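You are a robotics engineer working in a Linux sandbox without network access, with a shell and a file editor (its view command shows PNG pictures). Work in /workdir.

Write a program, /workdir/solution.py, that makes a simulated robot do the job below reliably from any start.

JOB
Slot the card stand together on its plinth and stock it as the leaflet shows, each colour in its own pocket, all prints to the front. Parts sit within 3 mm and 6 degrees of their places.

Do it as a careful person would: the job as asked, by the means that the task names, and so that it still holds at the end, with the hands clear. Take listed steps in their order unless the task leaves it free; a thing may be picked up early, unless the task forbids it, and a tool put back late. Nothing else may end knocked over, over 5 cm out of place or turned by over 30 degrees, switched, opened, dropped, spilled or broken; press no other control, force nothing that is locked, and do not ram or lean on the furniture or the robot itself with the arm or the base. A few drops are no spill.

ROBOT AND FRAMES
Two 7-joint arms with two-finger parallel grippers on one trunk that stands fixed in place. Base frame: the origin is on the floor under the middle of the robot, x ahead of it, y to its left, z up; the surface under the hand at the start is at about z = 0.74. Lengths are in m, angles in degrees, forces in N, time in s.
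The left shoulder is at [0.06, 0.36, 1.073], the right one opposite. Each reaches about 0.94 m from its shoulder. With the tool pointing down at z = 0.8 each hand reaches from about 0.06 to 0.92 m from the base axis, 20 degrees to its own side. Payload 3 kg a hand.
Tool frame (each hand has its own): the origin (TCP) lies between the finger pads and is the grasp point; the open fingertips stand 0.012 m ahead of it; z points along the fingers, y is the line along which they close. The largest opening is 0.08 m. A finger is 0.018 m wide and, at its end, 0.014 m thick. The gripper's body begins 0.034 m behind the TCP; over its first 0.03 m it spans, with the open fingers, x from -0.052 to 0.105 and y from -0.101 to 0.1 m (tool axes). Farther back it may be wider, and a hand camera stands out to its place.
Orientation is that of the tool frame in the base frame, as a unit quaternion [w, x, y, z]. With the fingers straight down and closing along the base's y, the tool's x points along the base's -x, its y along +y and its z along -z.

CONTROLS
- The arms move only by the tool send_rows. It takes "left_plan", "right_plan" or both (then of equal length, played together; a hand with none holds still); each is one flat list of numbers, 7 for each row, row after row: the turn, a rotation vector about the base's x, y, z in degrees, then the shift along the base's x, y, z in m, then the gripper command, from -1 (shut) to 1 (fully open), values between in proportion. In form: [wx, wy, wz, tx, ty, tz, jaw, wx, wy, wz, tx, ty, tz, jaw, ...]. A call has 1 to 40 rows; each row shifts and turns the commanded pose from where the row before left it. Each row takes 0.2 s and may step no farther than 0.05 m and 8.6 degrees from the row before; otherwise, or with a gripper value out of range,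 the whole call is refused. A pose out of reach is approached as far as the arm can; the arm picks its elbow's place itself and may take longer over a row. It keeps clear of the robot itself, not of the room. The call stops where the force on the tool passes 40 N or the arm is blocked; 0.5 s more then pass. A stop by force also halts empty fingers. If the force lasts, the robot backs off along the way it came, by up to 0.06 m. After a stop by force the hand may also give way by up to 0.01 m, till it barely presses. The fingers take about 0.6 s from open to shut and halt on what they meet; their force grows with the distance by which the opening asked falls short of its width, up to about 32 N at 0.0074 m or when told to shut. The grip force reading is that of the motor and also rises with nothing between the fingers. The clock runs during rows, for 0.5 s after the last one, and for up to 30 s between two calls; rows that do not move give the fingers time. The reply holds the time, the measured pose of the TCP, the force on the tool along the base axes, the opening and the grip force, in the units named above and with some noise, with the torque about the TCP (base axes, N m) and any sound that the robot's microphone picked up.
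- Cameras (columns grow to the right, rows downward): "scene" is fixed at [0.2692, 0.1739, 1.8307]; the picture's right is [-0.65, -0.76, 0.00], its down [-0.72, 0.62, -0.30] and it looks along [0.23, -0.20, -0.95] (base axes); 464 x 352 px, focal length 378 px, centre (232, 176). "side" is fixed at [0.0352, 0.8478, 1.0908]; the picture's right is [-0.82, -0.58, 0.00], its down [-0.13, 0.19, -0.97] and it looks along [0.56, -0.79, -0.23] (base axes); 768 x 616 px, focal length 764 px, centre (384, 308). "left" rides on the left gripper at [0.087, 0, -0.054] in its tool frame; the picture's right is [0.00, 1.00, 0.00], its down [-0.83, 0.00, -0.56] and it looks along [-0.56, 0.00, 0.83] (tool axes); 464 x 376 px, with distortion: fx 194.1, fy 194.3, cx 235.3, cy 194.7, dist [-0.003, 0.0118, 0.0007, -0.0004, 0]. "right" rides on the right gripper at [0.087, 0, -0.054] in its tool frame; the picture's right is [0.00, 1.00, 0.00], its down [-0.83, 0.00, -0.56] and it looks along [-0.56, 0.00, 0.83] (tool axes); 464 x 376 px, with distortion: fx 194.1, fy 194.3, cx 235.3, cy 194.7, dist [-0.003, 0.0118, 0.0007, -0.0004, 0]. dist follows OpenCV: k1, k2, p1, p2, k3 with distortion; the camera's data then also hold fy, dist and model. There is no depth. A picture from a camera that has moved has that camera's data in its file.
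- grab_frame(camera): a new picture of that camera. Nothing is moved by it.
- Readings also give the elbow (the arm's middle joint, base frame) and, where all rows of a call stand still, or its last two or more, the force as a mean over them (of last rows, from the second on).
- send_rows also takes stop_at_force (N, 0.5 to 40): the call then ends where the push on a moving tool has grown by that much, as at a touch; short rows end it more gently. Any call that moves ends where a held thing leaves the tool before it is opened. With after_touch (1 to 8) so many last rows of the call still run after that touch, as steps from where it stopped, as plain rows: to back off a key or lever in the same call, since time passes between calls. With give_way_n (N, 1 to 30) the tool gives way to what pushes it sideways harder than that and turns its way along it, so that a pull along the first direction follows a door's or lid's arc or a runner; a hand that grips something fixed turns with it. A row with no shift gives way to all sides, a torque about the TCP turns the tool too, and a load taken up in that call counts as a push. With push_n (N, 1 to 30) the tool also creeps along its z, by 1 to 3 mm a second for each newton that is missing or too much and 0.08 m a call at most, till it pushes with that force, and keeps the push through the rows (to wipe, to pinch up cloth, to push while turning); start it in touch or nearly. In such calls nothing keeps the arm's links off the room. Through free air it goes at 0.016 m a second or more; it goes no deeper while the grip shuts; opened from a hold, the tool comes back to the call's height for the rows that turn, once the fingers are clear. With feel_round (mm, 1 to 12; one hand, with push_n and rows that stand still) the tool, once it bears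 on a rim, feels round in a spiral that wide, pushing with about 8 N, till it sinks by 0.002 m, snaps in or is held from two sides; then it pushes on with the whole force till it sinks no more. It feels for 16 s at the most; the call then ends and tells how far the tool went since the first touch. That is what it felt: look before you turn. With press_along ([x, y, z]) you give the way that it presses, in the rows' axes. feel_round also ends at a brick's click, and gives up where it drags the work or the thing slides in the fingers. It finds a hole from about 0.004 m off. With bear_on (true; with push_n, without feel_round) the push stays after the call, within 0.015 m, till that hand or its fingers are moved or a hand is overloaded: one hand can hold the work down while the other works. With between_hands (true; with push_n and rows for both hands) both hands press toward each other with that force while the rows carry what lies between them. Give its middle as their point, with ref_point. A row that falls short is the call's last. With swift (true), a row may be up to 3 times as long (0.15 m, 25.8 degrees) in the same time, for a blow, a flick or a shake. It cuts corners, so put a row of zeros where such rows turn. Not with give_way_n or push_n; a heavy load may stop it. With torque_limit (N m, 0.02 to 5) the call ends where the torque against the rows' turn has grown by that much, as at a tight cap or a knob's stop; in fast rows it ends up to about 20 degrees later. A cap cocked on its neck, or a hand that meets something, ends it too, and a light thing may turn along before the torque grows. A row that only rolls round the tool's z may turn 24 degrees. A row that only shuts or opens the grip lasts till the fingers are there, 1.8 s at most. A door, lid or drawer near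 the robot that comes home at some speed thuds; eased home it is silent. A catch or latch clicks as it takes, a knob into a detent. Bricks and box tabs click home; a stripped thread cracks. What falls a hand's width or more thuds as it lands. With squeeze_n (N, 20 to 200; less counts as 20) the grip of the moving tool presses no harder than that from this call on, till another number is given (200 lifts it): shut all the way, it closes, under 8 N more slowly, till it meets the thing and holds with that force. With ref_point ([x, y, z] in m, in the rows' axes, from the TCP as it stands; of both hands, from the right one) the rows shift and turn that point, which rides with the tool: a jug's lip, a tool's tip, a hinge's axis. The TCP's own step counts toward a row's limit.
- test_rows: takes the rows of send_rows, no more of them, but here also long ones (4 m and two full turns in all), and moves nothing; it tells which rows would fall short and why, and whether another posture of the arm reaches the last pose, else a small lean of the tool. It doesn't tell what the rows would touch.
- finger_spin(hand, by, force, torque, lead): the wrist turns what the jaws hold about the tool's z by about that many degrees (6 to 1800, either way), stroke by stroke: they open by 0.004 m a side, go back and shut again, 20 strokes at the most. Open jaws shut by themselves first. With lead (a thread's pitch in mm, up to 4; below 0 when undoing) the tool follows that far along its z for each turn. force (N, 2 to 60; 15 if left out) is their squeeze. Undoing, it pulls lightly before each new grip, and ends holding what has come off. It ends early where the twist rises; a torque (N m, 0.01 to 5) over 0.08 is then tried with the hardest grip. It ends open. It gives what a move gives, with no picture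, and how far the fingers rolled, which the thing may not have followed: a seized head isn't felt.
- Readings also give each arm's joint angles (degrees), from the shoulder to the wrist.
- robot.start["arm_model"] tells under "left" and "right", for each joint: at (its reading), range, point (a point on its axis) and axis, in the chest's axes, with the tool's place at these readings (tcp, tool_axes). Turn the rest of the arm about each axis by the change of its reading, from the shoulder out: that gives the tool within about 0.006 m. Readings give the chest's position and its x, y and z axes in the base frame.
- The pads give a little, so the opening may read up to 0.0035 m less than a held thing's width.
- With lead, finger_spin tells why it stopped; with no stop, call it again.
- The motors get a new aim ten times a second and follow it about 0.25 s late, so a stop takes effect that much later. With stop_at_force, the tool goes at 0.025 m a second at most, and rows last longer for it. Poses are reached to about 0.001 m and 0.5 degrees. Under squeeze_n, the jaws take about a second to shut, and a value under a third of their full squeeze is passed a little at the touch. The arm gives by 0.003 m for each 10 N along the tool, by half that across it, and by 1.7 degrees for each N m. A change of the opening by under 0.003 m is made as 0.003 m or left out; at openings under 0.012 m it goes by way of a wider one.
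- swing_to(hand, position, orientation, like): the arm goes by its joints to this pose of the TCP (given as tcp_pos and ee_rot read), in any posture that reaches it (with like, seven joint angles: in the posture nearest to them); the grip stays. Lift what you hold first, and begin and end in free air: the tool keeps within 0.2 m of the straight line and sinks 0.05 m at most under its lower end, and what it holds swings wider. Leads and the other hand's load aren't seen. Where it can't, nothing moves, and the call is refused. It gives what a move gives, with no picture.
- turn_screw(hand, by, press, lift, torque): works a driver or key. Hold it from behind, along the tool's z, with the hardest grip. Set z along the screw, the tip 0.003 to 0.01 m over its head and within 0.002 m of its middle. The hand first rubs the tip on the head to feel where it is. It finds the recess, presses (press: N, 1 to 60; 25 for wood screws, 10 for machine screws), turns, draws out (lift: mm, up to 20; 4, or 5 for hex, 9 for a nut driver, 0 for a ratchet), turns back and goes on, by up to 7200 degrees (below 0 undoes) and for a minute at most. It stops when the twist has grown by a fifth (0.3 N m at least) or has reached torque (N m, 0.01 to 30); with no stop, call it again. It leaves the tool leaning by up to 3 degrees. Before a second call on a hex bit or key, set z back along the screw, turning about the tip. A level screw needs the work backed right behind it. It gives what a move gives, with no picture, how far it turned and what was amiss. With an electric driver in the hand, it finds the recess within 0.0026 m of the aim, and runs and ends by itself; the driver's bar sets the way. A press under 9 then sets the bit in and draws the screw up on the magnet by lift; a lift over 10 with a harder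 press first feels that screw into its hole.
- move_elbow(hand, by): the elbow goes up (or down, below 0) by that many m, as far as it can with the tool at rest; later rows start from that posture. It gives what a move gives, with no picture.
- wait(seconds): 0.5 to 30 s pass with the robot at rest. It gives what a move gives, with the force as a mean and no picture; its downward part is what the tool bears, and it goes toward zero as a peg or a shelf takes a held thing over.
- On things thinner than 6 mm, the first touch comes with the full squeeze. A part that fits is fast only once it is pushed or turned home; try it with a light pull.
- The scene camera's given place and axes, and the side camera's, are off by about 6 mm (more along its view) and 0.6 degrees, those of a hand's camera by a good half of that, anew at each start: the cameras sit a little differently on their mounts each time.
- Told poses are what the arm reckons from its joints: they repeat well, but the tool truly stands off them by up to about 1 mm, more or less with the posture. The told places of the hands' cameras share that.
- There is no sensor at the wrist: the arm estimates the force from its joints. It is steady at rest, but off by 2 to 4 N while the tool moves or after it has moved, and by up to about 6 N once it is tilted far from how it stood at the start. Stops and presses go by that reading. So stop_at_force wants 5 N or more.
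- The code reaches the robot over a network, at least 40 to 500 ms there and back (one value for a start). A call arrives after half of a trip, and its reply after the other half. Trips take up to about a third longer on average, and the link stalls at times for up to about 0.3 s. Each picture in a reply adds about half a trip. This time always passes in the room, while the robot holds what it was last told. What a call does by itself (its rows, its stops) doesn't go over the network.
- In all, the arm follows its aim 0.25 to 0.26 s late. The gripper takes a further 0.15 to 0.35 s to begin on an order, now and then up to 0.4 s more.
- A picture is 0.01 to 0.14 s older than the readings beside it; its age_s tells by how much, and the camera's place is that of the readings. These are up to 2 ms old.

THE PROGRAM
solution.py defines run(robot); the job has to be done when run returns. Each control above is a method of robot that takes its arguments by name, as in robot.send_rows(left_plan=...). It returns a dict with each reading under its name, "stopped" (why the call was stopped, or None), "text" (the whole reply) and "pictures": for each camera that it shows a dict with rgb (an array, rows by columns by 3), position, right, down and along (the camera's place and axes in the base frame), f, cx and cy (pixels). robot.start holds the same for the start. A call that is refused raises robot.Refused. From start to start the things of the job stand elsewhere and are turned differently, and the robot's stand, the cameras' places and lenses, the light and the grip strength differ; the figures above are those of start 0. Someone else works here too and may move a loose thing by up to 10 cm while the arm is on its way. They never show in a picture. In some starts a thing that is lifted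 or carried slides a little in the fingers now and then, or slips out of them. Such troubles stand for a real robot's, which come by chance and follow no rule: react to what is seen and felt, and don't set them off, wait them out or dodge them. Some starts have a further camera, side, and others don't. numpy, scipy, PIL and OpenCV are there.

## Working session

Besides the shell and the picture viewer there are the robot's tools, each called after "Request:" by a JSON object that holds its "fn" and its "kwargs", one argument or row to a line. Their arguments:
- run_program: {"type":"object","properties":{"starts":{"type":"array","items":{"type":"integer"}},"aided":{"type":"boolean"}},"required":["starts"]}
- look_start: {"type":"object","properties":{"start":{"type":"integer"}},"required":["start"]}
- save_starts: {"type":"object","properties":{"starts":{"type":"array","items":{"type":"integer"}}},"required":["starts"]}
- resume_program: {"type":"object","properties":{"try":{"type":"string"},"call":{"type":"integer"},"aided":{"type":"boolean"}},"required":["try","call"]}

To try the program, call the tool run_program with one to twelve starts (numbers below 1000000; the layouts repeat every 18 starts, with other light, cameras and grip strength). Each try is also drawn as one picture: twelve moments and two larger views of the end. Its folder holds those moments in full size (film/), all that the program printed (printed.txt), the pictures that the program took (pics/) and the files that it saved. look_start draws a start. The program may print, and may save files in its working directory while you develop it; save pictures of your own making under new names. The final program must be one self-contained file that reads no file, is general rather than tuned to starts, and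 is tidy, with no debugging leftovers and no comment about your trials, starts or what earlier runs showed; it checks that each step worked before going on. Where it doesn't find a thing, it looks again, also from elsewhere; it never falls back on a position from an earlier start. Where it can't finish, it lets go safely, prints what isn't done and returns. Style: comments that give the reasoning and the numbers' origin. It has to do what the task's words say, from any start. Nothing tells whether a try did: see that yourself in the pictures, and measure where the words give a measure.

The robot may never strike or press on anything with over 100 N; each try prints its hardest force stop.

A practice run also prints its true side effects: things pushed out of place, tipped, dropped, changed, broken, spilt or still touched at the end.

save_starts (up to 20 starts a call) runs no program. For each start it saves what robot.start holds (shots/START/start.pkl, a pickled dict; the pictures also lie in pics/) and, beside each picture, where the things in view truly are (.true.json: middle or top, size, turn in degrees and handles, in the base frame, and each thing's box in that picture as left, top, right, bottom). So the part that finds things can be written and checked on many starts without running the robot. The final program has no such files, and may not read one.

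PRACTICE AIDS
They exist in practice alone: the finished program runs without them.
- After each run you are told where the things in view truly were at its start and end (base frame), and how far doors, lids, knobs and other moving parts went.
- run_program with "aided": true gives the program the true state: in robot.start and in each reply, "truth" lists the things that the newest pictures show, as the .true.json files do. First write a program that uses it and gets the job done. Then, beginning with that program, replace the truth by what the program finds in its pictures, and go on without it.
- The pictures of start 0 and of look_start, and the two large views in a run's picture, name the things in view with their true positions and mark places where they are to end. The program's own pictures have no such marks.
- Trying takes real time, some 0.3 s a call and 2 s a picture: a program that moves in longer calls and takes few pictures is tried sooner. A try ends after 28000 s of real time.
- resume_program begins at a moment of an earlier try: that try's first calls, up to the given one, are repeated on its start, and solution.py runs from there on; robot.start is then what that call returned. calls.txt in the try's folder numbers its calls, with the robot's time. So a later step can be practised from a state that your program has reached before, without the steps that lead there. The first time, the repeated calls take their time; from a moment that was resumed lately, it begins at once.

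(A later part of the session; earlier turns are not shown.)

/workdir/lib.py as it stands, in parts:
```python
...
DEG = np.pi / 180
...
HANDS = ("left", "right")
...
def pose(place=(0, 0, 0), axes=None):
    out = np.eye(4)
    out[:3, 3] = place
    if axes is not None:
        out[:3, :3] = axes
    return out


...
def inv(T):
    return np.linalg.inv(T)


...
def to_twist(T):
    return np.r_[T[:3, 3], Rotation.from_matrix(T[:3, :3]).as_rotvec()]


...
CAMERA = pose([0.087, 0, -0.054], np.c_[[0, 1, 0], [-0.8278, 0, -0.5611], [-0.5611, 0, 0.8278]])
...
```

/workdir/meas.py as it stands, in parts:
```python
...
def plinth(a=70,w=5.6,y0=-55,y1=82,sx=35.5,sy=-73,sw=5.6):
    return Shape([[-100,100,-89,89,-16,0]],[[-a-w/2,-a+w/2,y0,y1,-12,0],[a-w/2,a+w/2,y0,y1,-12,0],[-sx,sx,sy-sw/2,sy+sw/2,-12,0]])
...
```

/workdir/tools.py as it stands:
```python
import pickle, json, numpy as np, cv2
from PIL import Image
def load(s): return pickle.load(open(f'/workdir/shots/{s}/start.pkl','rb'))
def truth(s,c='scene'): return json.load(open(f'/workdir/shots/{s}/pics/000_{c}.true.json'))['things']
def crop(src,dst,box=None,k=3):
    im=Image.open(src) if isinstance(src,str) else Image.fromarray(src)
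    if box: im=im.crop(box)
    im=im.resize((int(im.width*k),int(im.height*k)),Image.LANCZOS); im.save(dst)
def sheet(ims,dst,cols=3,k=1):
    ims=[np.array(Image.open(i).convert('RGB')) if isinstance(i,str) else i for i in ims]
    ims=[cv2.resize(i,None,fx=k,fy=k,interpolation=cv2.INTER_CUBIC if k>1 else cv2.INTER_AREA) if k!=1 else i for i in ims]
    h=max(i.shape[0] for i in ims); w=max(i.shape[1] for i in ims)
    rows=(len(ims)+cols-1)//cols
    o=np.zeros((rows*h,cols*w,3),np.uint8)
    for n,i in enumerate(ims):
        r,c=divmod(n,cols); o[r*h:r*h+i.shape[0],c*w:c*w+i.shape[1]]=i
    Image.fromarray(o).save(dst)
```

Request:
{"fn": "run_program", "kwargs": {
  "starts": [10,11,12,13,14,15,16,17],
  "aided": true
}}

```text
start 10: the program ran to its end; ended at 59 s after 37 calls; force stops 0; side effects: none; picture: runs/009_start10/film.png
truly, at the start (base frame, m): card stand plinth middle [0.508, 0.081, 0.748], turned -93.0 degrees; price sign middle [0.382, 0.449, 0.77], turned -100.0 degrees; low cross board middle [0.427, 0.441, 0.777], turned -100.0 degrees; cross board middle [0.471, 0.434, 0.792], turned -100.0 degrees; cross board middle [0.515, 0.426, 0.792], turned -100.0 degrees; tall cross board middle [0.56, 0.419, 0.797], turned -100.0 degrees; stepped cheek middle [0.604, 0.411, 0.802], turned -100.0 degrees; stepped cheek middle [0.648, 0.404, 0.802], turned -100.0 degrees; pocket shelf middle [0.319, -0.251, 0.777], turned -106.0 degrees; pocket shelf middle [0.404, -0.21, 0.778], turned -90.0 degrees; pocket shelf middle [0.463, -0.21, 0.778], turned -90.0 degrees; note card pack middle [0.579, -0.221, 0.798], turned -107.0 degrees; note card pack middle [0.619, -0.06, 0.79], turned 4.0 degrees; note card pack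 middle [0.522, -0.266, 0.798], turned -90.0 degrees; note card pack middle [0.704, -0.221, 0.756], turned 142.0 degrees; note card pack middle [0.592, -0.132, 0.798], turned -153.0 degrees
truly, at the end (base frame, m): card stand plinth middle [0.508, 0.081, 0.748], turned -93.0 degrees; price sign middle [0.382, 0.449, 0.77], turned -100.0 degrees; low cross board middle [0.427, 0.441, 0.777], turned -100.0 degrees; cross board middle [0.471, 0.434, 0.792], turned -100.0 degrees; cross board middle [0.515, 0.426, 0.792], turned -100.0 degrees; tall cross board middle [0.56, 0.419, 0.797], turned -100.0 degrees; stepped cheek middle [0.604, 0.411, 0.802], turned -100.0 degrees; stepped cheek middle [0.648, 0.404, 0.802], turned -100.0 degrees; pocket shelf middle [0.319, -0.251, 0.777], turned -106.0 degrees; pocket shelf middle [0.404, -0.21, 0.778], turned -90.0 degrees; pocket shelf middle [0.463, -0.21, 0.778], turned -90.0 degrees; note card pack middle [0.579, -0.221, 0.798], turned -107.0 degrees; note card pack middle [0.619, -0.06, 0.79], turned 4.0 degrees; note card pack middle [0.522, -0.266, 0.798], turned -90.0 degrees; note card pack middle [0.704, -0.221, 0.756], turned 142.0 degrees; note card pack middle [0.592, -0.132, 0.798], turned -153.0 degrees
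left [-38. -46.  -0. 155.  -0.  72. -38.] 19 dq 0.3 [0.5  0.34] 2.3 1.5 None
right [ -0. -26.   0. 140.  -0.  74.  -0.] 34 dq 0.4 [0.92 0.18] 2.7 1.9 None
right [-10.  27.  -0.  77.  -3.  91. -10.] 47 dq 1.1 [0.45 0.39] 4.1 2.5 None
right [12. 40.  0. 56.  3. 99. 13.] 26 dq 0.7 [1.25 0.31] 2.9 1.6 None
right [33. 13. -0. 98. -0. 69. 33.] 68 dq 1.3 [0.82 0.2 ] 3.6 1.9 None
right [ 35. -17.   0. 134.   3.  68.  34.] 40 dq 3.3 [0.59 0.44] 2.6 1.4 None
right [ 44.  24.  -0. 109.  -0.  47.  44.] 65 dq 0.4 [0.72 0.28] 2.8 1.5 None
right [36. 47.  0. 71. 14. 83. 32.] 41 dq 0.5 [0.17 0.13] 2.6 1.5 None
right [ 47.  32.  -0.  94.  -5.  63. -25.] 64 dq 1.9 [0.45 0.36] 2.9 1.6 None
right [ 40.  24.   0. 106.  12.  52.  72.] 47 dq 0.4 [0.9  0.37] 3.8 2.1 None
right [ 17.  -1.  -0. 115.  -0.  65.  17.] 59 dq 6.5 [0.58 0.28] 3.6 1.9 None
right [-38. -46.   0. 155.  -0.  72. -38.] 19 dq 0.2 [0.42 0.32] 2.9 1.9 None
left [  0. -30.  -0. 143.   0.  75.   0.] 31 dq 0.2 [0.45 0.16] 2.3 1.5 None
left [-5. 25. -0. 79. -1. 90. -5.] 49 dq 2.5 [0.46 0.26] 3.4 1.8 None
left [ 24.   4.  -0. 109.  -0.  66.  24.] 65 dq 8.9 [0.4  0.11] 2.6 1.3 None
left [ 32.  10.  -0. 131.  -0.  39.  32.] 43 dq 1.8 [0.24 0.11] 2.3 1.2 None
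left [25. 31.  0. 98. 11. 74. 20.] 68 dq 0.2 [0.47 0.13] 2.5 1.3 None
left [ 37.  14.  -0. 123. -10.  50. -46.] 51 dq 1.7 [0.67 0.1 ] 3.1 1.8 None
left [ 32.   8.  -0. 132.  -0.  40. -13.] 42 dq 1.7 [0.75 0.26] 2.5 1.2 None

start 11: the program ran to its end; ended at 51 s after 37 calls; force stops 0; side effects: none; picture: runs/009_start11/film.png
truly, at the start (base frame, m): card stand plinth middle [0.508, 0.077, 0.748], turned -92.0 degrees; price sign middle [0.371, 0.397, 0.77], turned -105.0 degrees; low cross board middle [0.415, 0.385, 0.777], turned -105.0 degrees; cross board middle [0.458, 0.374, 0.792], turned -105.0 degrees; cross board middle [0.502, 0.362, 0.792], turned -105.0 degrees; tall cross board middle [0.545, 0.35, 0.797], turned -105.0 degrees; stepped cheek middle [0.589, 0.339, 0.802], turned -105.0 degrees; stepped cheek middle [0.632, 0.327, 0.802], turned -105.0 degrees; pocket shelf middle [0.345, -0.21, 0.778], turned -90.0 degrees; pocket shelf middle [0.404, -0.21, 0.778], turned -90.0 degrees; pocket shelf middle [0.463, -0.21, 0.778], turned -90.0 degrees; note card pack middle [0.555, -0.375, 0.765], turned -55.0 degrees; note card pack middle [0.641, -0.176, 0.798], turned 122.0 degrees; note card pack middle [0.457, -0.4, 0.752], turned 163.0 degrees; note card pack middle [0.77, -0.279, 0.79], turned -70.0 degrees; note card pack middle [0.578, -0.154, 0.798], turned -90.0 degrees
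truly, at the end (base frame, m): card stand plinth middle [0.508, 0.077, 0.748], turned -92.0 degrees; price sign middle [0.371, 0.397, 0.77], turned -105.0 degrees; low cross board middle [0.415, 0.385, 0.777], turned -105.0 degrees; cross board middle [0.458, 0.374, 0.792], turned -105.0 degrees; cross board middle [0.502, 0.362, 0.792], turned -105.0 degrees; tall cross board middle [0.545, 0.35, 0.797], turned -105.0 degrees; stepped cheek middle [0.589, 0.339, 0.802], turned -105.0 degrees; stepped cheek middle [0.632, 0.327, 0.802], turned -105.0 degrees; pocket shelf middle [0.345, -0.21, 0.778], turned -90.0 degrees; pocket shelf middle [0.404, -0.21, 0.778], turned -90.0 degrees; pocket shelf middle [0.463, -0.21, 0.778], turned -90.0 degrees; note card pack middle [0.555, -0.375, 0.765], turned -55.0 degrees; note card pack middle [0.641, -0.176, 0.798], turned 122.0 degrees; note card pack middle [0.457, -0.4, 0.752], turned 163.0 degrees; note card pack middle [0.77, -0.279, 0.79], turned -70.0 degrees; note card pack middle [0.578, -0.154, 0.798], turned -90.0 degrees
left [-38. -46.   0. 155.   0.  72. -38.] 19 dq 0.1 [0.32 0.11] 2.2 1.3 None
right [  0. -26.   0. 140.  -0.  74.   0.] 34 dq 0.3 [0.67 0.48] 1.6 1.3 None
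right [-10.  27.  -0.  77.  -3.  91. -10.] 47 dq 0.9 [0.34 0.17] 3.1 1.8 None
right [12. 40.  0. 56.  3. 99. 13.] 26 dq 1.0 [2.01 0.07] 2.7 1.5 None
right [33. 13. -0. 98.  0. 69. 33.] 68 dq 2.9 [0.88 0.11] 3.3 1.8 None
right [ 35. -17.   0. 134.   3.  68.  34.] 40 dq 1.2 [0.66 0.18] 2.3 1.3 None
right [ 44.  24.  -0. 110.   0.  46.  44.] 64 dq 0.9 [1.24 0.16] 2.5 1.4 None
right [36. 47.  0. 72. 14. 82. 32.] 42 dq 0.5 [0.69 0.29] 2.4 1.3 None
right [ 47.  31.  -0.  95.  -5.  63. -26.] 65 dq 1.9 [0.4  0.34] 2.7 1.5 None
right [ 39.  24.   0. 107.  12.  52.  72.] 47 dq 0.5 [0.73 0.28] 3.5 2.0 None
right [ 17.  -0.  -0. 115.  -0.  65.  17.] 59 dq 5.9 [0.62 0.26] 2.6 1.3 None
right [-38. -46.   0. 155.  -0.  72. -38.] 19 dq 0.2 [1.17 0.11] 2.6 1.6 None
left [  0. -30.   0. 143.  -0.  75.   0.] 31 dq 0.3 [0.14 0.3 ] 2.2 1.5 None
left [-5. 25. -0. 79. -1. 90. -5.] 49 dq 2.4 [0.3  0.26] 3.1 1.9 None
left [ 24.   4.   0. 109.  -0.  66.  24.] 65 dq 8.9 [0.46 0.16] 2.1 1.2 None
left [ 32.  10.   0. 131.   0.  39.  32.] 43 dq 0.8 [0.18 0.11] 2.0 1.0 None
left [25. 32.  0. 97. 11. 74. 20.] 67 dq 0.5 [0.22 0.26] 2.3 1.2 None
left [ 37.  14.  -0. 123. -10.  50. -46.] 51 dq 2.4 [0.39 0.21] 2.8 1.6 None
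left [ 32.   9.   0. 131.   0.  40. -13.] 43 dq 0.9 [0.63 0.27] 2.1 1.1 None

start 12: the program ran to its end; ended at 64 s after 37 calls; force stops 0; side effects: none; picture: runs/009_start12/film.png
truly, at the start (base frame, m): card stand plinth middle [0.57, -0.022, 0.748], turned -84.0 degrees; price sign middle [0.435, 0.31, 0.77], turned -100.0 degrees; low cross board middle [0.479, 0.302, 0.777], turned -100.0 degrees; cross board middle [0.523, 0.294, 0.792], turned -100.0 degrees; cross board middle [0.568, 0.286, 0.792], turned -100.0 degrees; tall cross board middle [0.612, 0.278, 0.797], turned -100.0 degrees; stepped cheek middle [0.656, 0.27, 0.802], turned -100.0 degrees; stepped cheek middle [0.7, 0.263, 0.802], turned -100.0 degrees; pocket shelf middle [0.395, -0.31, 0.778], turned -90.0 degrees; pocket shelf middle [0.454, -0.31, 0.778], turned -90.0 degrees; pocket shelf middle [0.513, -0.31, 0.778], turned -90.0 degrees; note card pack middle [0.669, -0.458, 0.79], turned -157.0 degrees; note card pack middle [0.739, -0.328, 0.79], turned -100.0 degrees; note card pack middle [0.558, -0.473, 0.79], turned -146.0 degrees; note card pack middle [0.648, -0.355, 0.798], turned -131.0 degrees; note card pack middle [0.615, -0.132, 0.764], turned 7.0 degrees
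truly, at the end (base frame, m): card stand plinth middle [0.57, -0.022, 0.748], turned -84.0 degrees; price sign middle [0.435, 0.31, 0.77], turned -100.0 degrees; low cross board middle [0.479, 0.302, 0.777], turned -100.0 degrees; cross board middle [0.523, 0.294, 0.792], turned -100.0 degrees; cross board middle [0.568, 0.286, 0.792], turned -100.0 degrees; tall cross board middle [0.612, 0.278, 0.797], turned -100.0 degrees; stepped cheek middle [0.656, 0.27, 0.802], turned -100.0 degrees; stepped cheek middle [0.7, 0.263, 0.802], turned -100.0 degrees; pocket shelf middle [0.395, -0.31, 0.778], turned -90.0 degrees; pocket shelf middle [0.454, -0.31, 0.778], turned -90.0 degrees; pocket shelf middle [0.513, -0.31, 0.778], turned -90.0 degrees; note card pack middle [0.669, -0.458, 0.79], turned -157.0 degrees; note card pack middle [0.739, -0.328, 0.79], turned -100.0 degrees; note card pack middle [0.558, -0.473, 0.79], turned -146.0 degrees; note card pack middle [0.648, -0.355, 0.798], turned -131.0 degrees; note card pack middle [0.615, -0.132, 0.764], turned 7.0 degrees
left [-38. -46.  -0. 155.  -0.  72. -38.] 19 dq 0.2 [0.61 0.26] 2.6 1.7 None
right [  0. -26.  -0. 140.  -0.  74.  -0.] 34 dq 0.4 [0.92 0.26] 2.3 1.7 None
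right [-10.  27.  -0.  77.  -3.  91. -10.] 47 dq 1.3 [0.88 0.17] 4.4 2.4 None
right [12. 40.  0. 56.  3. 99. 13.] 26 dq 1.0 [1.24 0.17] 3.2 1.7 None
right [33. 13.  0. 98. -0. 69. 33.] 68 dq 1.3 [0.37 0.16] 3.9 1.9 None
right [ 35. -17.   0. 134.   3.  68.  34.] 40 dq 3.3 [0.72 0.27] 2.9 1.5 None
right [ 33.  22.   0. 113.  -0.  45.  33.] 61 dq 0.4 [0.16 0.32] 3.0 1.5 None
right [27. 47.  0. 70. 11. 85. 24.] 40 dq 0.5 [0.21 0.17] 3.0 1.8 None
right [ 37.  28.  -0. 100.  -7.  60. -34.] 70 dq 1.5 [0.39 0.13] 3.3 1.9 None
right [ 29.  23.   0. 108.  11.  53.  62.] 57 dq 1.6 [0.78 0.18] 4.1 2.5 None
right [ 17.  -1.  -0. 115.  -0.  65.  17.] 59 dq 4.3 [1.24 0.11] 3.0 1.6 None
right [-38. -46.  -0. 155.  -0.  72. -38.] 19 dq 0.2 [0.83 0.28] 2.7 1.9 None
left [  0. -30.   0. 143.  -0.  75.  -0.] 31 dq 0.2 [0.55 0.15] 2.3 1.5 None
left [-5. 25. -0. 79. -1. 90. -5.] 49 dq 2.4 [0.69 0.13] 3.7 2.0 None
left [ 24.   4.   0. 109.  -0.  66.  24.] 65 dq 8.9 [1.34 0.  ] 3.5 1.7 None
left [ 37.  26.   0. 107.  -0.  47.  37.] 67 dq 0.5 [0.96 0.32] 2.4 1.2 None
left [30. 53.  0. 61. 12. 89. 27.] 31 dq 1.4 [0.21 0.27] 4.0 2.0 None
left [ 41.  31.  -0.  96.  -9.  60. -45.] 66 dq 1.8 [0.94 0.29] 3.5 1.9 None
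left [ 37.  25.   0. 107.  -0.  48.  -8.] 67 dq 0.3 [0.31 0.42] 2.7 1.3 None

start 13: the program ran to its end; ended at 49 s after 37 calls; force stops 0; side effects: none; picture: runs/009_start13/film.png
truly, at the start (base frame, m): card stand plinth middle [0.516, 0.065, 0.748], turned -90.0 degrees; price sign middle [0.387, 0.319, 0.77], turned -77.0 degrees; low cross board middle [0.431, 0.329, 0.777], turned -77.0 degrees; cross board middle [0.475, 0.339, 0.792], turned -77.0 degrees; cross board middle [0.519, 0.349, 0.792], turned -77.0 degrees; tall cross board middle [0.563, 0.359, 0.797], turned -77.0 degrees; stepped cheek middle [0.607, 0.369, 0.802], turned -77.0 degrees; stepped cheek middle [0.65, 0.378, 0.802], turned -77.0 degrees; pocket shelf middle [0.304, -0.164, 0.774], turned -97.0 degrees; pocket shelf middle [0.404, -0.21, 0.778], turned -90.0 degrees; pocket shelf middle [0.463, -0.21, 0.778], turned -90.0 degrees; note card pack middle [0.598, -0.399, 0.752], turned -133.0 degrees; note card pack middle [0.701, -0.143, 0.768], turned -89.0 degrees; note card pack middle [0.522, -0.266, 0.798], turned -90.0 degrees; note card pack middle [0.733, -0.25, 0.79], turned 60.0 degrees; note card pack middle [0.578, -0.154, 0.798], turned -90.0 degrees
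truly, at the end (base frame, m): card stand plinth middle [0.516, 0.065, 0.748], turned -90.0 degrees; price sign middle [0.387, 0.319, 0.77], turned -77.0 degrees; low cross board middle [0.431, 0.329, 0.777], turned -77.0 degrees; cross board middle [0.475, 0.339, 0.792], turned -77.0 degrees; cross board middle [0.519, 0.349, 0.792], turned -77.0 degrees; tall cross board middle [0.563, 0.359, 0.797], turned -77.0 degrees; stepped cheek middle [0.607, 0.369, 0.802], turned -77.0 degrees; stepped cheek middle [0.65, 0.378, 0.802], turned -77.0 degrees; pocket shelf middle [0.304, -0.164, 0.774], turned -97.0 degrees; pocket shelf middle [0.404, -0.21, 0.778], turned -90.0 degrees; pocket shelf middle [0.463, -0.21, 0.778], turned -90.0 degrees; note card pack middle [0.598, -0.399, 0.752], turned -133.0 degrees; note card pack middle [0.701, -0.143, 0.768], turned -89.0 degrees; note card pack middle [0.522, -0.266, 0.798], turned -90.0 degrees; note card pack middle [0.733, -0.25, 0.79], turned 60.0 degrees; note card pack middle [0.578, -0.154, 0.798], turned -90.0 degrees
left [-38. -47.  -0. 155.  -0.  72. -38.] 19 dq 0.1 [0.22 0.16] 2.1 1.3 None
right [ -0. -26.   0. 140.  -0.  74.  -0.] 34 dq 0.2 [0.44 0.23] 2.2 1.4 None
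right [-10.  27.  -0.  77.  -3.  91. -10.] 47 dq 0.8 [0.55 0.24] 3.7 2.2 None
right [12. 40.  0. 56.  3. 99. 13.] 26 dq 0.5 [2.01 0.24] 1.8 1.0 None
right [33. 13.  0. 98.  0. 69. 33.] 68 dq 1.7 [0.66 0.16] 2.5 1.5 None
right [ 35. -17.   0. 134.   3.  68.  34.] 40 dq 3.6 [0.51 0.32] 2.2 1.2 None
right [ 43.  24.   0. 110.   0.  46.  43.] 64 dq 0.7 [0.35 0.32] 2.5 1.5 None
right [35. 47.  0. 72. 14. 83. 31.] 42 dq 0.7 [0.21 0.17] 2.4 1.5 None
right [ 46.  31.  -0.  96.  -5.  62. -27.] 66 dq 1.4 [0.41 0.23] 2.5 1.6 None
right [ 38.  24.   0. 107.  12.  52.  71.] 48 dq 0.9 [0.71 0.13] 3.4 1.9 None
right [ 17.  -1.   0. 115.   0.  65.  17.] 59 dq 6.9 [0.86 0.16] 2.5 1.3 None
right [-38. -46.  -0. 155.  -0.  72. -38.] 19 dq 0.2 [0.33 0.23] 2.7 1.8 None
left [  0. -30.  -0. 143.  -0.  75.   0.] 31 dq 0.2 [0.38 0.3 ] 2.0 1.2 None
left [-5. 25. -0. 79. -1. 90. -5.] 49 dq 2.5 [0.37 0.45] 3.0 1.7 None
left [ 24.   4.  -0. 109.  -0.  66.  24.] 65 dq 8.9 [0.73 0.49] 2.0 1.1 None
left [ 33.  12.  -0. 128.   0.  40.  33.] 46 dq 1.1 [0.3  0.26] 1.8 1.0 None
left [26. 34.  0. 94. 11. 76. 21.] 64 dq 0.5 [0.51 0.12] 2.2 1.2 None
left [ 38.  16.  -0. 120. -10.  51. -46.] 54 dq 2.4 [0.56 0.26] 2.7 1.5 None
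left [ 33.  11.  -0. 128.  -0.  41. -12.] 46 dq 1.1 [0.48 0.33] 1.9 1.0 None

start 14: the program ran to its end; ended at 45 s after 37 calls; force stops 0; side effects: none; picture: runs/009_start14/film.png
truly, at the start (base frame, m): card stand plinth middle [0.602, 0.127, 0.748], turned -89.0 degrees; price sign middle [0.461, 0.448, 0.77], turned -105.0 degrees; low cross board middle [0.504, 0.437, 0.777], turned -105.0 degrees; cross board middle [0.548, 0.425, 0.792], turned -105.0 degrees; cross board middle [0.591, 0.413, 0.792], turned -105.0 degrees; tall cross board middle [0.635, 0.401, 0.797], turned -105.0 degrees; stepped cheek middle [0.678, 0.389, 0.802], turned -105.0 degrees; stepped cheek middle [0.721, 0.377, 0.802], turned -105.0 degrees; pocket shelf middle [0.445, -0.21, 0.778], turned -90.0 degrees; pocket shelf middle [0.496, -0.255, 0.778], turned 88.0 degrees; pocket shelf middle [0.563, -0.21, 0.778], turned -90.0 degrees; note card pack middle [0.678, -0.266, 0.798], turned -90.0 degrees; note card pack middle [0.753, -0.095, 0.798], turned -170.0 degrees; note card pack middle [0.622, -0.266, 0.798], turned -90.0 degrees; note card pack middle [0.75, -0.223, 0.798], turned 110.0 degrees; note card pack middle [0.678, -0.154, 0.798], turned -90.0 degrees
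truly, at the end (base frame, m): card stand plinth middle [0.602, 0.127, 0.748], turned -89.0 degrees; price sign middle [0.461, 0.448, 0.77], turned -105.0 degrees; low cross board middle [0.504, 0.437, 0.777], turned -105.0 degrees; cross board middle [0.548, 0.425, 0.792], turned -105.0 degrees; cross board middle [0.591, 0.413, 0.792], turned -105.0 degrees; tall cross board middle [0.635, 0.401, 0.797], turned -105.0 degrees; stepped cheek middle [0.678, 0.389, 0.802], turned -105.0 degrees; stepped cheek middle [0.721, 0.377, 0.802], turned -105.0 degrees; pocket shelf middle [0.445, -0.21, 0.778], turned -90.0 degrees; pocket shelf middle [0.496, -0.255, 0.778], turned 88.0 degrees; pocket shelf middle [0.563, -0.21, 0.778], turned -90.0 degrees; note card pack middle [0.678, -0.266, 0.798], turned -90.0 degrees; note card pack middle [0.753, -0.095, 0.798], turned -170.0 degrees; note card pack middle [0.622, -0.266, 0.798], turned -90.0 degrees; note card pack middle [0.75, -0.223, 0.798], turned 110.0 degrees; note card pack middle [0.678, -0.154, 0.798], turned -90.0 degrees
left [-38. -46.  -0. 155.  -0.  72. -38.] 19 dq 0.1 [0.51 0.16] 2.1 1.3 None
right [  0. -26.  -0. 140.  -0.  74.   0.] 34 dq 0.2 [0.48 0.12] 1.7 1.3 None
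right [-10.  27.  -0.  77.  -3.  91. -10.] 47 dq 1.1 [0.35 0.33] 2.8 1.6 None
right [12. 40.  0. 56.  3. 99. 13.] 26 dq 0.6 [1.11 0.24] 1.7 0.9 None
right [33. 13.  0. 98.  0. 69. 33.] 68 dq 1.6 [0.67 0.28] 2.2 1.5 None
right [ 35. -17.   0. 134.   3.  68.  34.] 40 dq 3.6 [0.38 0.34] 2.0 1.3 None
right [42. 42.  0. 80.  0. 58. 42.] 50 dq 1.2 [0.62 0.26] 2.7 1.8 None
right [31. 71. 11. 29.  4. 98. 37.] -1 dq 50.6 [69.09 24.77] 0.0 0.2 it found no way there; nothing moved
right [ 44.  55.  -0.  54.  -5.  80. -29.] 24 dq 0.9 [0.63 0.13] 3.0 1.7 None
right [38. 43.  0. 75. 11. 64. 73.] 45 dq 0.6 [0.12 0.21] 3.4 2.0 None
right [ 17.  -0.  -0. 115.  -0.  65.  17.] 59 dq 4.3 [1.26 0.26] 2.4 1.4 None
right [-38. -46.  -0. 155.  -0.  72. -38.] 19 dq 0.1 [0.32 0.28] 2.3 1.5 None
left [ -0. -30.  -0. 143.  -0.  75.  -0.] 31 dq 0.2 [0.37 0.34] 2.1 1.4 None
left [-5. 25. -0. 79. -1. 90. -5.] 49 dq 2.8 [0.79 0.26] 2.8 1.7 None
left [ 24.   4.   0. 109.   0.  66.  24.] 65 dq 8.5 [1.08 0.28] 2.6 1.5 None
left [ 23.  19.   0. 118.   0.  43.  23.] 56 dq 0.7 [0.47 0.26] 2.4 1.5 None
left [18. 45.  0. 75.  8. 85. 16.] 45 dq 2.3 [0.66 0.17] 2.2 1.4 None
left [ 28.  22.  -0. 111. -11.  52. -55.] 63 dq 1.6 [0.48 0.35] 2.7 1.7 None
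left [ 23.  17.   0. 118.   0.  44. -22.] 56 dq 2.1 [0.21 0.34] 1.8 1.0 None

start 15: the program ran to its end; ended at 44 s after 37 calls; force stops 0; side effects: none; picture: runs/009_start15/film.png
truly, at the start (base frame, m): card stand plinth middle [0.5, -0.017, 0.748], turned -106.0 degrees; price sign middle [0.38, 0.258, 0.77], turned -92.0 degrees; low cross board middle [0.425, 0.256, 0.777], turned -92.0 degrees; cross board middle [0.47, 0.254, 0.792], turned -92.0 degrees; cross board middle [0.515, 0.252, 0.792], turned -92.0 degrees; tall cross board middle [0.56, 0.25, 0.797], turned -92.0 degrees; stepped cheek middle [0.605, 0.248, 0.802], turned -92.0 degrees; stepped cheek middle [0.65, 0.246, 0.802], turned -92.0 degrees; pocket shelf middle [0.345, -0.31, 0.778], turned -90.0 degrees; pocket shelf middle [0.404, -0.31, 0.778], turned -90.0 degrees; pocket shelf middle [0.463, -0.31, 0.778], turned -90.0 degrees; note card pack middle [0.578, -0.366, 0.798], turned -90.0 degrees; note card pack middle [0.65, -0.219, 0.798], turned -47.0 degrees; note card pack middle [0.522, -0.366, 0.798], turned -90.0 degrees; note card pack middle [0.725, -0.383, 0.752], turned -127.0 degrees; note card pack middle [0.578, -0.254, 0.798], turned -90.0 degrees
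truly, at the end (base frame, m): card stand plinth middle [0.5, -0.017, 0.748], turned -106.0 degrees; price sign middle [0.38, 0.258, 0.77], turned -92.0 degrees; low cross board middle [0.425, 0.256, 0.777], turned -92.0 degrees; cross board middle [0.47, 0.254, 0.792], turned -92.0 degrees; cross board middle [0.515, 0.252, 0.792], turned -92.0 degrees; tall cross board middle [0.56, 0.25, 0.797], turned -92.0 degrees; stepped cheek middle [0.605, 0.248, 0.802], turned -92.0 degrees; stepped cheek middle [0.65, 0.246, 0.802], turned -92.0 degrees; pocket shelf middle [0.345, -0.31, 0.778], turned -90.0 degrees; pocket shelf middle [0.404, -0.31, 0.778], turned -90.0 degrees; pocket shelf middle [0.463, -0.31, 0.778], turned -90.0 degrees; note card pack middle [0.578, -0.366, 0.798], turned -90.0 degrees; note card pack middle [0.65, -0.219, 0.798], turned -47.0 degrees; note card pack middle [0.522, -0.366, 0.798], turned -90.0 degrees; note card pack middle [0.725, -0.383, 0.752], turned -127.0 degrees; note card pack middle [0.578, -0.254, 0.798], turned -90.0 degrees
left [-38. -46.   0. 155.   0.  71. -38.] 19 dq 0.3 [0.9 0.2] 2.3 1.5 None
right [ -0. -26.  -0. 140.  -0.  74.  -0.] 34 dq 0.2 [0.4  0.12] 1.6 1.1 None
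right [-10.  27.  -0.  77.  -3.  91. -10.] 47 dq 1.3 [1.01 0.26] 2.7 1.7 None
right [12. 40.  0. 56.  3. 99. 13.] 26 dq 0.6 [0.27 0.24] 1.8 1.1 None
right [33. 13. -0. 98. -0. 69. 33.] 68 dq 1.8 [0.46 0.2 ] 2.1 1.4 None
right [ 35. -17.   0. 134.   3.  68.  34.] 40 dq 3.6 [0.38 0.37] 2.1 1.3 None
right [ 38.  14.  -0. 125.  -0.  41.  38.] 49 dq 0.9 [0.69 0.28] 1.9 1.2 None
right [30. 35.  0. 91. 13. 76. 25.] 61 dq 0.3 [0.26 0.24] 1.8 1.1 None
right [ 41.  20.  -0. 113.  -7.  55. -30.] 61 dq 1.8 [0.42 0.43] 2.3 1.3 None
right [ 33.  14.   0. 121.  13.  48.  64.] 53 dq 0.1 [0.31 0.2 ] 3.2 1.9 None
right [ 17.  -0.  -0. 115.  -0.  65.  17.] 59 dq 5.3 [0.64 0.23] 2.0 1.2 None
right [-38. -46.  -0. 155.  -0.  72. -38.] 19 dq 0.2 [0.33 0.28] 2.5 1.5 None
left [  0. -30.   0. 143.   0.  75.   0.] 31 dq 0.2 [0.7  0.29] 1.9 1.2 None
left [-5. 25. -0. 79. -1. 90. -5.] 49 dq 2.4 [0.59 0.35] 2.8 1.6 None
left [ 24.   4.  -0. 109.  -0.  66.  24.] 65 dq 8.9 [0.68 0.41] 1.9 1.1 None
left [ 40.  17.  -0. 120.   0.  42.  40.] 54 dq 1.1 [0.21 0.26] 1.7 1.0 None
left [32. 38.  0. 86. 13. 77. 27.] 56 dq 1.0 [0.65 0.17] 1.9 1.1 None
left [ 45.  22.  -0. 110.  -9.  55. -40.] 64 dq 0.9 [0.42 0.26] 2.5 1.7 None
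left [ 41.  16.   0. 121.   0.  43.  -4.] 53 dq 3.1 [0.35 0.48] 1.8 1.1 None

start 16: the program ran to its end; ended at 54 s after 37 calls; force stops 0; side effects: none; picture: runs/009_start16/film.png
truly, at the start (base frame, m): card stand plinth middle [0.468, -0.022, 0.748], turned -87.0 degrees; price sign middle [0.31, 0.227, 0.77], turned -75.0 degrees; low cross board middle [0.353, 0.239, 0.777], turned -75.0 degrees; cross board middle [0.397, 0.25, 0.792], turned -75.0 degrees; cross board middle [0.44, 0.262, 0.792], turned -75.0 degrees; tall cross board middle [0.484, 0.273, 0.797], turned -75.0 degrees; stepped cheek middle [0.527, 0.285, 0.802], turned -75.0 degrees; stepped cheek middle [0.571, 0.296, 0.802], turned -75.0 degrees; pocket shelf middle [0.276, -0.261, 0.778], turned -106.0 degrees; pocket shelf middle [0.349, -0.305, 0.778], turned -92.0 degrees; pocket shelf middle [0.418, -0.359, 0.778], turned -88.0 degrees; note card pack middle [0.543, -0.391, 0.798], turned -30.0 degrees; note card pack middle [0.593, -0.31, 0.798], turned 3.0 degrees; note card pack middle [0.467, -0.457, 0.795], turned -102.0 degrees; note card pack middle [0.698, -0.323, 0.79], turned 22.0 degrees; note card pack middle [0.54, -0.221, 0.798], turned 142.0 degrees
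truly, at the end (base frame, m): card stand plinth middle [0.468, -0.022, 0.748], turned -87.0 degrees; price sign middle [0.31, 0.227, 0.77], turned -75.0 degrees; low cross board middle [0.353, 0.239, 0.777], turned -75.0 degrees; cross board middle [0.397, 0.25, 0.792], turned -75.0 degrees; cross board middle [0.44, 0.262, 0.792], turned -75.0 degrees; tall cross board middle [0.484, 0.273, 0.797], turned -75.0 degrees; stepped cheek middle [0.527, 0.285, 0.802], turned -75.0 degrees; stepped cheek middle [0.571, 0.296, 0.802], turned -75.0 degrees; pocket shelf middle [0.276, -0.261, 0.778], turned -106.0 degrees; pocket shelf middle [0.349, -0.305, 0.778], turned -92.0 degrees; pocket shelf middle [0.418, -0.359, 0.778], turned -88.0 degrees; note card pack middle [0.543, -0.391, 0.798], turned -30.0 degrees; note card pack middle [0.593, -0.31, 0.798], turned 3.0 degrees; note card pack middle [0.467, -0.457, 0.795], turned -102.0 degrees; note card pack middle [0.698, -0.323, 0.79], turned 22.0 degrees; note card pack middle [0.54, -0.221, 0.798], turned 142.0 degrees
left [-38. -46.   0. 155.   0.  72. -38.] 19 dq 0.2 [0.54 0.36] 2.6 1.6 None
right [ -0. -26.  -0. 140.   0.  74.   0.] 34 dq 0.4 [0.33 0.52] 1.4 1.2 None
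right [-10.  27.  -0.  77.  -3.  91. -10.] 47 dq 1.1 [0.44 0.13] 3.3 2.0 None
right [12. 40.  0. 56.  3. 99. 13.] 26 dq 0.3 [1.25 0.24] 2.2 1.1 None
right [33. 13.  0. 98.  0. 69. 33.] 68 dq 1.4 [0.81 0.11] 2.8 1.5 None
right [ 35. -17.   0. 134.   3.  68.  34.] 40 dq 3.4 [0.91 0.26] 2.7 1.4 None
right [ 40.  10.  -0. 131.   0.  39.  40.] 43 dq 0.6 [0.93 0.26] 2.4 1.2 None
right [ 31.  30.   0. 100.  13.  72.  25.] 69 dq 1.7 [0.75 0.18] 2.4 1.2 None
right [ 43.  16.  -0. 119.  -7.  54. -28.] 55 dq 1.4 [0.59 0.42] 2.8 1.5 None
right [ 34.  10.   0. 127.  13.  46.  65.] 47 dq 3.9 [0.68 0.33] 3.7 2.0 None
right [ 17.  -1.   0. 115.   0.  65.  17.] 59 dq 10.2 [0.73 0.23] 2.9 1.5 None
right [-38. -46.  -0. 155.  -0.  72. -38.] 19 dq 0.2 [0.93 0.16] 2.9 1.7 None
left [ -0. -30.   0. 143.   0.  75.  -0.] 31 dq 0.2 [0.41 0.3 ] 2.1 1.4 None
left [-5. 25. -0. 79. -1. 90. -5.] 49 dq 2.4 [0.47 0.13] 3.4 1.9 None
left [ 24.   4.  -0. 109.   0.  66.  24.] 65 dq 8.9 [0.54 0.28] 2.7 1.3 None
left [ 43.  14.  -0. 125.  -0.  41.  43.] 49 dq 0.8 [0.4 0.2] 2.3 1.3 None
left [34. 34.  0. 93. 14. 74. 28.] 63 dq 0.7 [0.27 0.23] 2.6 1.3 None
left [ 47.  19.  -0. 114.  -8.  54. -38.] 60 dq 2.9 [0.12 0.21] 3.1 1.7 None
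left [ 43.  13.  -0. 125.  -0.  42.  -2.] 49 dq 1.0 [0.61 0.43] 2.4 1.2 None

start 17: the program ran to its end; ended at 42 s after 37 calls; force stops 0; side effects: none; picture: runs/009_start17/film.png
truly, at the start (base frame, m): card stand plinth middle [0.469, -0.024, 0.748], turned -96.0 degrees; price sign middle [0.308, 0.271, 0.77], turned -89.0 degrees; low cross board middle [0.353, 0.272, 0.777], turned -89.0 degrees; cross board middle [0.398, 0.273, 0.792], turned -89.0 degrees; cross board middle [0.443, 0.274, 0.792], turned -89.0 degrees; tall cross board middle [0.488, 0.275, 0.797], turned -89.0 degrees; stepped cheek middle [0.533, 0.276, 0.802], turned -89.0 degrees; stepped cheek middle [0.578, 0.276, 0.802], turned -89.0 degrees; pocket shelf middle [0.295, -0.31, 0.778], turned -90.0 degrees; pocket shelf middle [0.354, -0.31, 0.778], turned -90.0 degrees; pocket shelf middle [0.413, -0.31, 0.778], turned -90.0 degrees; note card pack middle [0.616, -0.508, 0.752], turned 178.0 degrees; note card pack middle [0.712, -0.327, 0.79], turned 69.0 degrees; note card pack middle [0.472, -0.366, 0.798], turned -90.0 degrees; note card pack middle [0.634, -0.376, 0.795], turned 16.0 degrees; note card pack middle [0.528, -0.254, 0.798], turned -90.0 degrees
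truly, at the end (base frame, m): card stand plinth middle [0.469, -0.024, 0.748], turned -96.0 degrees; price sign middle [0.308, 0.271, 0.77], turned -89.0 degrees; low cross board middle [0.353, 0.272, 0.777], turned -89.0 degrees; cross board middle [0.398, 0.273, 0.792], turned -89.0 degrees; cross board middle [0.443, 0.274, 0.792], turned -89.0 degrees; tall cross board middle [0.488, 0.275, 0.797], turned -89.0 degrees; stepped cheek middle [0.533, 0.276, 0.802], turned -89.0 degrees; stepped cheek middle [0.578, 0.276, 0.802], turned -89.0 degrees; pocket shelf middle [0.295, -0.31, 0.778], turned -90.0 degrees; pocket shelf middle [0.354, -0.31, 0.778], turned -90.0 degrees; pocket shelf middle [0.413, -0.31, 0.778], turned -90.0 degrees; note card pack middle [0.616, -0.508, 0.752], turned 178.0 degrees; note card pack middle [0.712, -0.327, 0.79], turned 69.0 degrees; note card pack middle [0.472, -0.366, 0.798], turned -90.0 degrees; note card pack middle [0.634, -0.376, 0.795], turned 16.0 degrees; note card pack middle [0.528, -0.254, 0.798], turned -90.0 degrees
left [-38. -46.  -0. 155.  -0.  72. -38.] 19 dq 0.1 [0.45 0.16] 2.4 1.5 None
right [  0. -26.  -0. 140.  -0.  74.   0.] 34 dq 0.2 [0.21 0.09] 1.5 1.0 None
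right [-10.  27.  -0.  77.  -3.  91. -10.] 47 dq 0.4 [0.16 0.24] 2.8 1.8 None
right [12. 40.  0. 56.  3. 99. 13.] 26 dq 0.9 [0.94 0.24] 1.5 0.9 None
right [33. 13.  0. 98. -0. 69. 33.] 68 dq 1.4 [0.64 0.34] 2.0 1.2 None
right [ 35. -17.   0. 134.   3.  68.  34.] 40 dq 3.4 [0.68 0.22] 1.9 1.2 None
right [ 39.  10.  -0. 131.  -0.  39.  39.] 43 dq 1.5 [0.48 0.26] 1.8 1.1 None
right [ 31.  30.   0. 100.  13.  72.  25.] 69 dq 0.1 [0.6  0.18] 1.7 1.0 None
right [ 43.  16.  -0. 119.  -7.  53. -28.] 55 dq 1.9 [0.49 0.11] 2.0 1.2 None
right [ 34.  10.   0. 127.  13.  46.  65.] 47 dq 2.5 [0.88 0.28] 3.1 1.8 None
right [ 17.  -0.  -0. 115.  -0.  65.  17.] 59 dq 8.7 [0.24 0.32] 2.1 1.3 None
right [-38. -46.   0. 155.   0.  72. -38.] 19 dq 0.3 [0.32 0.26] 2.6 1.7 None
left [ -0. -30.  -0. 143.  -0.  75.  -0.] 31 dq 0.2 [0.75 0.29] 1.8 1.3 None
left [-5. 25. -0. 79. -1. 90. -5.] 49 dq 2.4 [0.73 0.24] 2.6 1.6 None
left [ 24.   4.  -0. 109.  -0.  66.  24.] 65 dq 8.9 [0.96 0.36] 1.7 1.1 None
left [ 43.  15.  -0. 124.  -0.  41.  43.] 50 dq 1.4 [0.58 0.28] 1.6 1.0 None
left [34. 34.  0. 93. 14. 74. 28.] 63 dq 1.2 [0.64 0.24] 1.7 1.1 None
left [ 47.  20.  -0. 114.  -8.  54. -38.] 60 dq 2.1 [0.57 0.22] 2.4 1.5 None
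left [ 43.  13.  -0. 125.  -0.  42.  -2.] 49 dq 1.8 [0.41 0.25] 1.7 1.0 None
```

```bash
cd /workdir && mkdir -p data && for s in $(seq 0 17); do cp runs/00[789]_start$s/log.pkl data/c$s.pkl; done; ls data | wc -l
python3 -c "
from tools import *
ims=[]
for s in range(1,13):
    L,T,M=pickle.load(open(f'data/c{s}.pkl','rb'))
    ims+=[L[0][1]['rgb'],L[1][1]['rgb']]
sheet(ims,'v/a.png',6,0.7)
print(T[0]);print(T[-1])
"
```

```text
18
{'name': 'card stand plinth', 'centre': [0.57, -0.022, 0.748], 'size': [0.2, 0.178, 0.016], 'yaw': -84.0, 'tilt': 0, 'foot_top_z': [0.74, 0.756]}
{'name': 'note card pack', 'centre': [0.615, -0.132, 0.764], 'size': [0.076, 0.024, 0.1], 'yaw': 7.0, 'tilt': 75, 'foot_top_z': [0.74, 0.789]}
```

View /workdir/v/a.png

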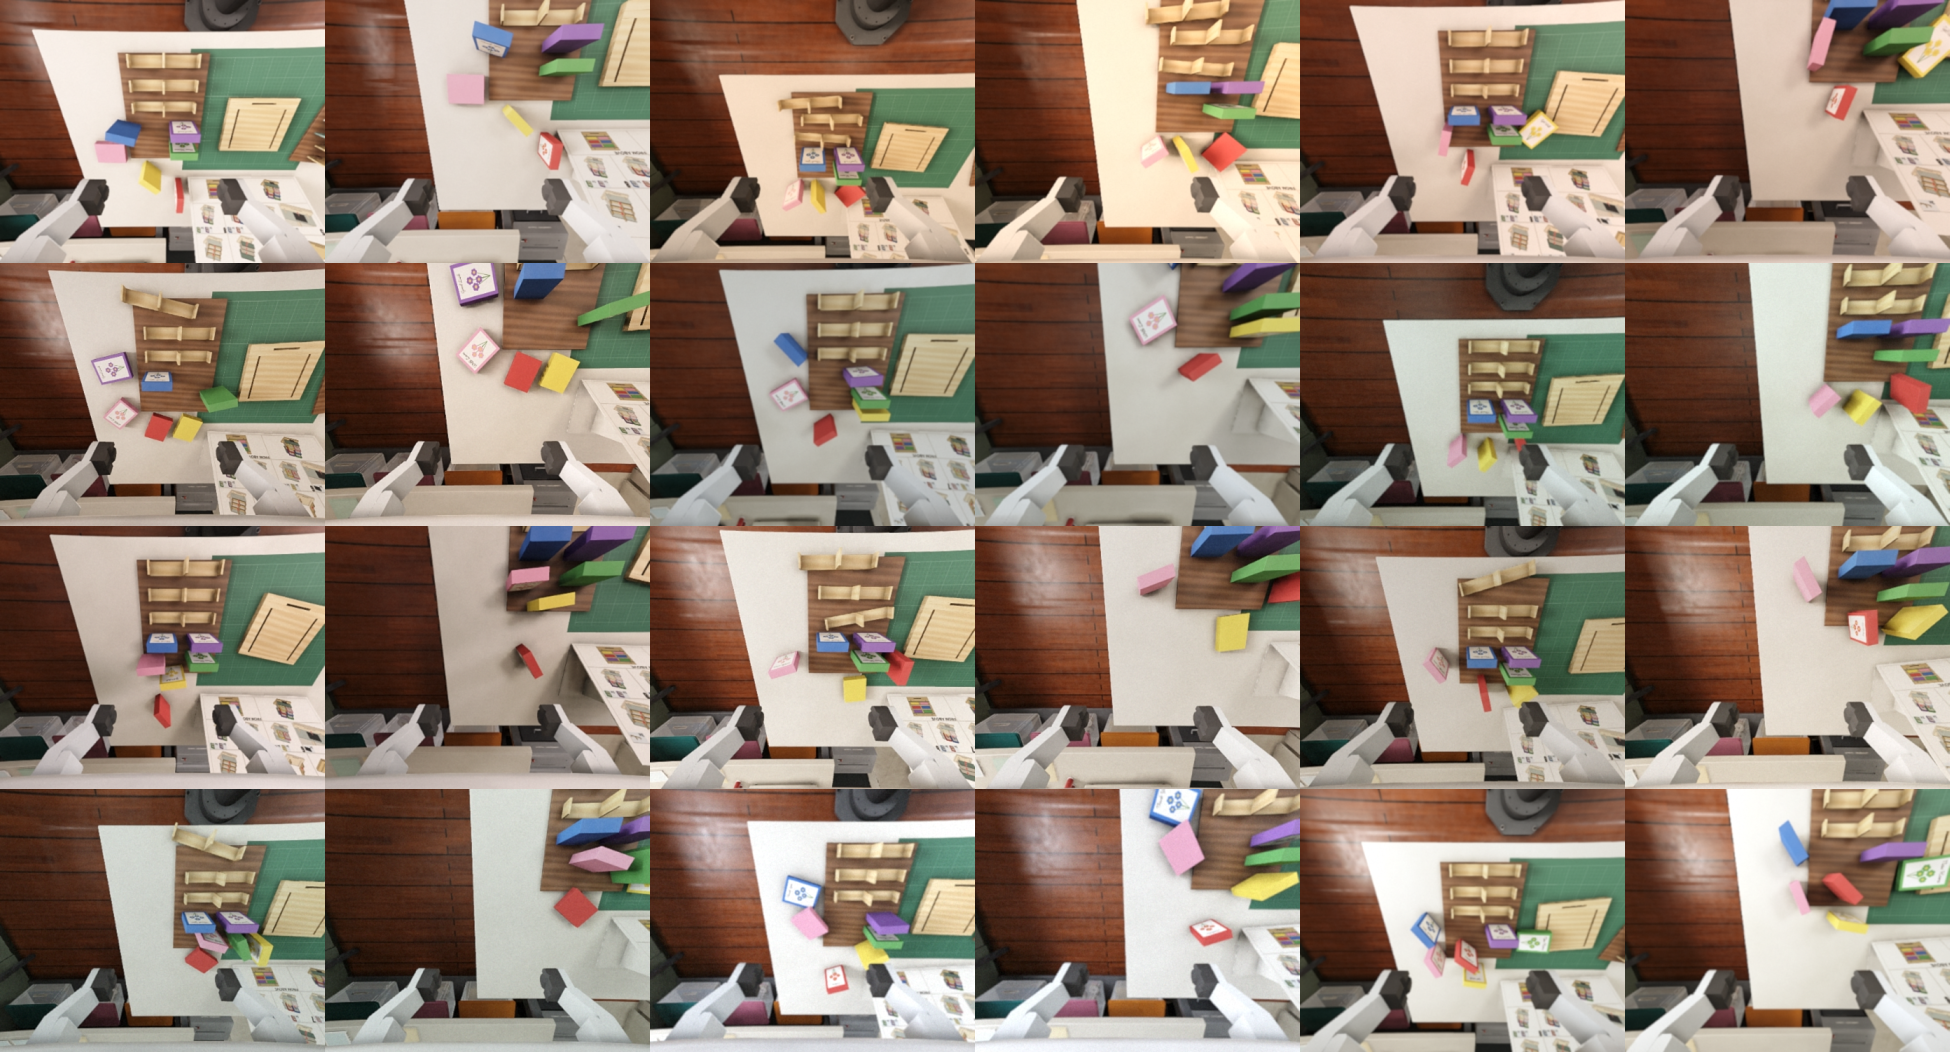

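```bash
cd /workdir && cat > t.py <<'E'
from lib import *
from tools import *
np.set_printoptions(precision=3,suppress=True,linewidth=170)
for s in range(18):
    st=load(s); L,T,M=pickle.load(open(f'data/c{s}.pkl','rb'))
    o=[]
    for h in HANDS:
        p=st['pictures'][h]; w,x,y,z=st[h+'_ee_rot']; tool=pose(st[h+'_tcp_pos'],Rotation.from_quat([x,y,z,w]).as_matrix())
        C=pose(p['position'],np.c_[p['right'],p['down'],p['along']]); d=to_twist(inv(CAMERA)@inv(tool)@C)
        o+=[np.round(np.r_[d[:3]*1000,d[3:]/DEG],1),round(p['f']),round(p['cx']),round(p['cy']),np.array(p['dist'][:2])]
    print(s,*o,p['rgb'].shape)
E
python3 t.py
```

```text
0 [ 0.3  0.6  0.3  0.   0.  -0. ] 194 235 195 [-0.003  0.012] [ 0.1 -0.1  0.7 -0.  -0.  -0. ] 194 235 195 [-0.003  0.012] (376, 464, 3)
1 [ 0.3  0.8  0.4 -0.2  0.  -0. ] 194 235 195 [-0.003  0.012] [ 0.2 -0.   0.7 -0.1  0.1 -0. ] 194 235 195 [-0.003  0.012] (376, 464, 3)
2 [ 0.   0.6  0.4 -0.1  0.   0. ] 194 235 195 [-0.003  0.012] [ 0.   0.1  0.7 -0.1  0.  -0. ] 194 235 195 [-0.003  0.012] (376, 464, 3)
3 [-0.4  0.2  0.1  0.  -0.  -0.1] 194 235 195 [-0.003  0.012] [-0.3  0.1  0.9  0.   0.  -0.1] 194 235 195 [-0.003  0.012] (376, 464, 3)
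4 [-0.2  0.1 -0.1 -0.1 -0.  -0.1] 194 235 195 [-0.003  0.012] [-0.1 -0.   0.4 -0.1 -0.  -0. ] 194 235 195 [-0.003  0.012] (376, 464, 3)
5 [-0.2  0.6  1.7 -0.1 -0.   0.1] 194 235 195 [-0.003  0.012] [ 0.1  0.3  0.9 -0.1 -0.1  0.1] 194 235 195 [-0.003  0.012] (376, 464, 3)
6 [ 0.3  0.   0.1 -0.1  0.1 -0. ] 194 235 195 [-0.003  0.012] [-0.1 -0.2  0.7 -0.1  0.1  0.1] 194 235 195 [-0.003  0.012] (376, 464, 3)
7 [-0.4  0.2  0.5 -0.1 -0.  -0. ] 194 235 195 [-0.003  0.012] [ 0.   0.   0.9 -0.1 -0.  -0. ] 194 235 195 [-0.003  0.012] (376, 464, 3)
8 [-0.4  0.4  0.5 -0.2  0.1 -0. ] 194 235 195 [-0.003  0.012] [ 0.2  0.2  0.8 -0.2  0.1 -0. ] 194 235 195 [-0.003  0.012] (376, 464, 3)
9 [ 0.   0.7  0.4 -0.   0.1  0. ] 194 235 195 [-0.003  0.012] [ 0.3 -0.   0.9 -0.   0.   0. ] 194 235 195 [-0.003  0.012] (376, 464, 3)
10 [ 0.3  0.2  0.6 -0.1  0.  -0. ] 194 235 195 [-0.003  0.012] [ 0.3 -0.2  0.9 -0.2  0.1 -0. ] 194 235 195 [-0.003  0.012] (376, 464, 3)
11 [ 0.1  0.4  0.7 -0.  -0.   0.1] 194 235 195 [-0.003  0.012] [ 0.1  0.1  0.7 -0.   0.   0.1] 194 235 195 [-0.003  0.012] (376, 464, 3)
12 [ 0.2  0.4  0.4 -0.2 -0.1  0. ] 194 235 195 [-0.003  0.012] [-0.1  0.   0.7 -0.2 -0.1 -0. ] 194 235 195 [-0.003  0.012] (376, 464, 3)
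13 [ 0.7 -0.1  0.4 -0.   0.1  0.1] 194 235 195 [-0.003  0.012] [ 0.1 -0.2  0.9 -0.1  0.   0.1] 194 235 195 [-0.003  0.012] (376, 464, 3)
14 [-0.8  0.2  0.2 -0.2  0.  -0. ] 194 235 195 [-0.003  0.012] [-0.1  0.1  4.  -0.2 -0.   0. ] 194 235 195 [-0.003  0.012] (376, 464, 3)
15 [ 0.1  0.2  0.1 -0.   0.   0. ] 194 235 195 [-0.003  0.012] [-0.1 -0.2  0.3 -0.  -0.   0.1] 194 235 195 [-0.003  0.012] (376, 464, 3)
16 [-0.2  0.7  0.4 -0.   0.1 -0.1] 194 235 195 [-0.003  0.012] [ 0.2 -1.2  0.9 -0.1  0.1 -0.1] 194 235 195 [-0.003  0.012] (376, 464, 3)
17 [ 0.1 -0.8  0.3 -0.1  0.   0. ] 194 235 195 [-0.003  0.012] [-0.   0.   1.  -0.1  0.1  0. ] 194 235 195 [-0.003  0.012] (376, 464, 3)
```

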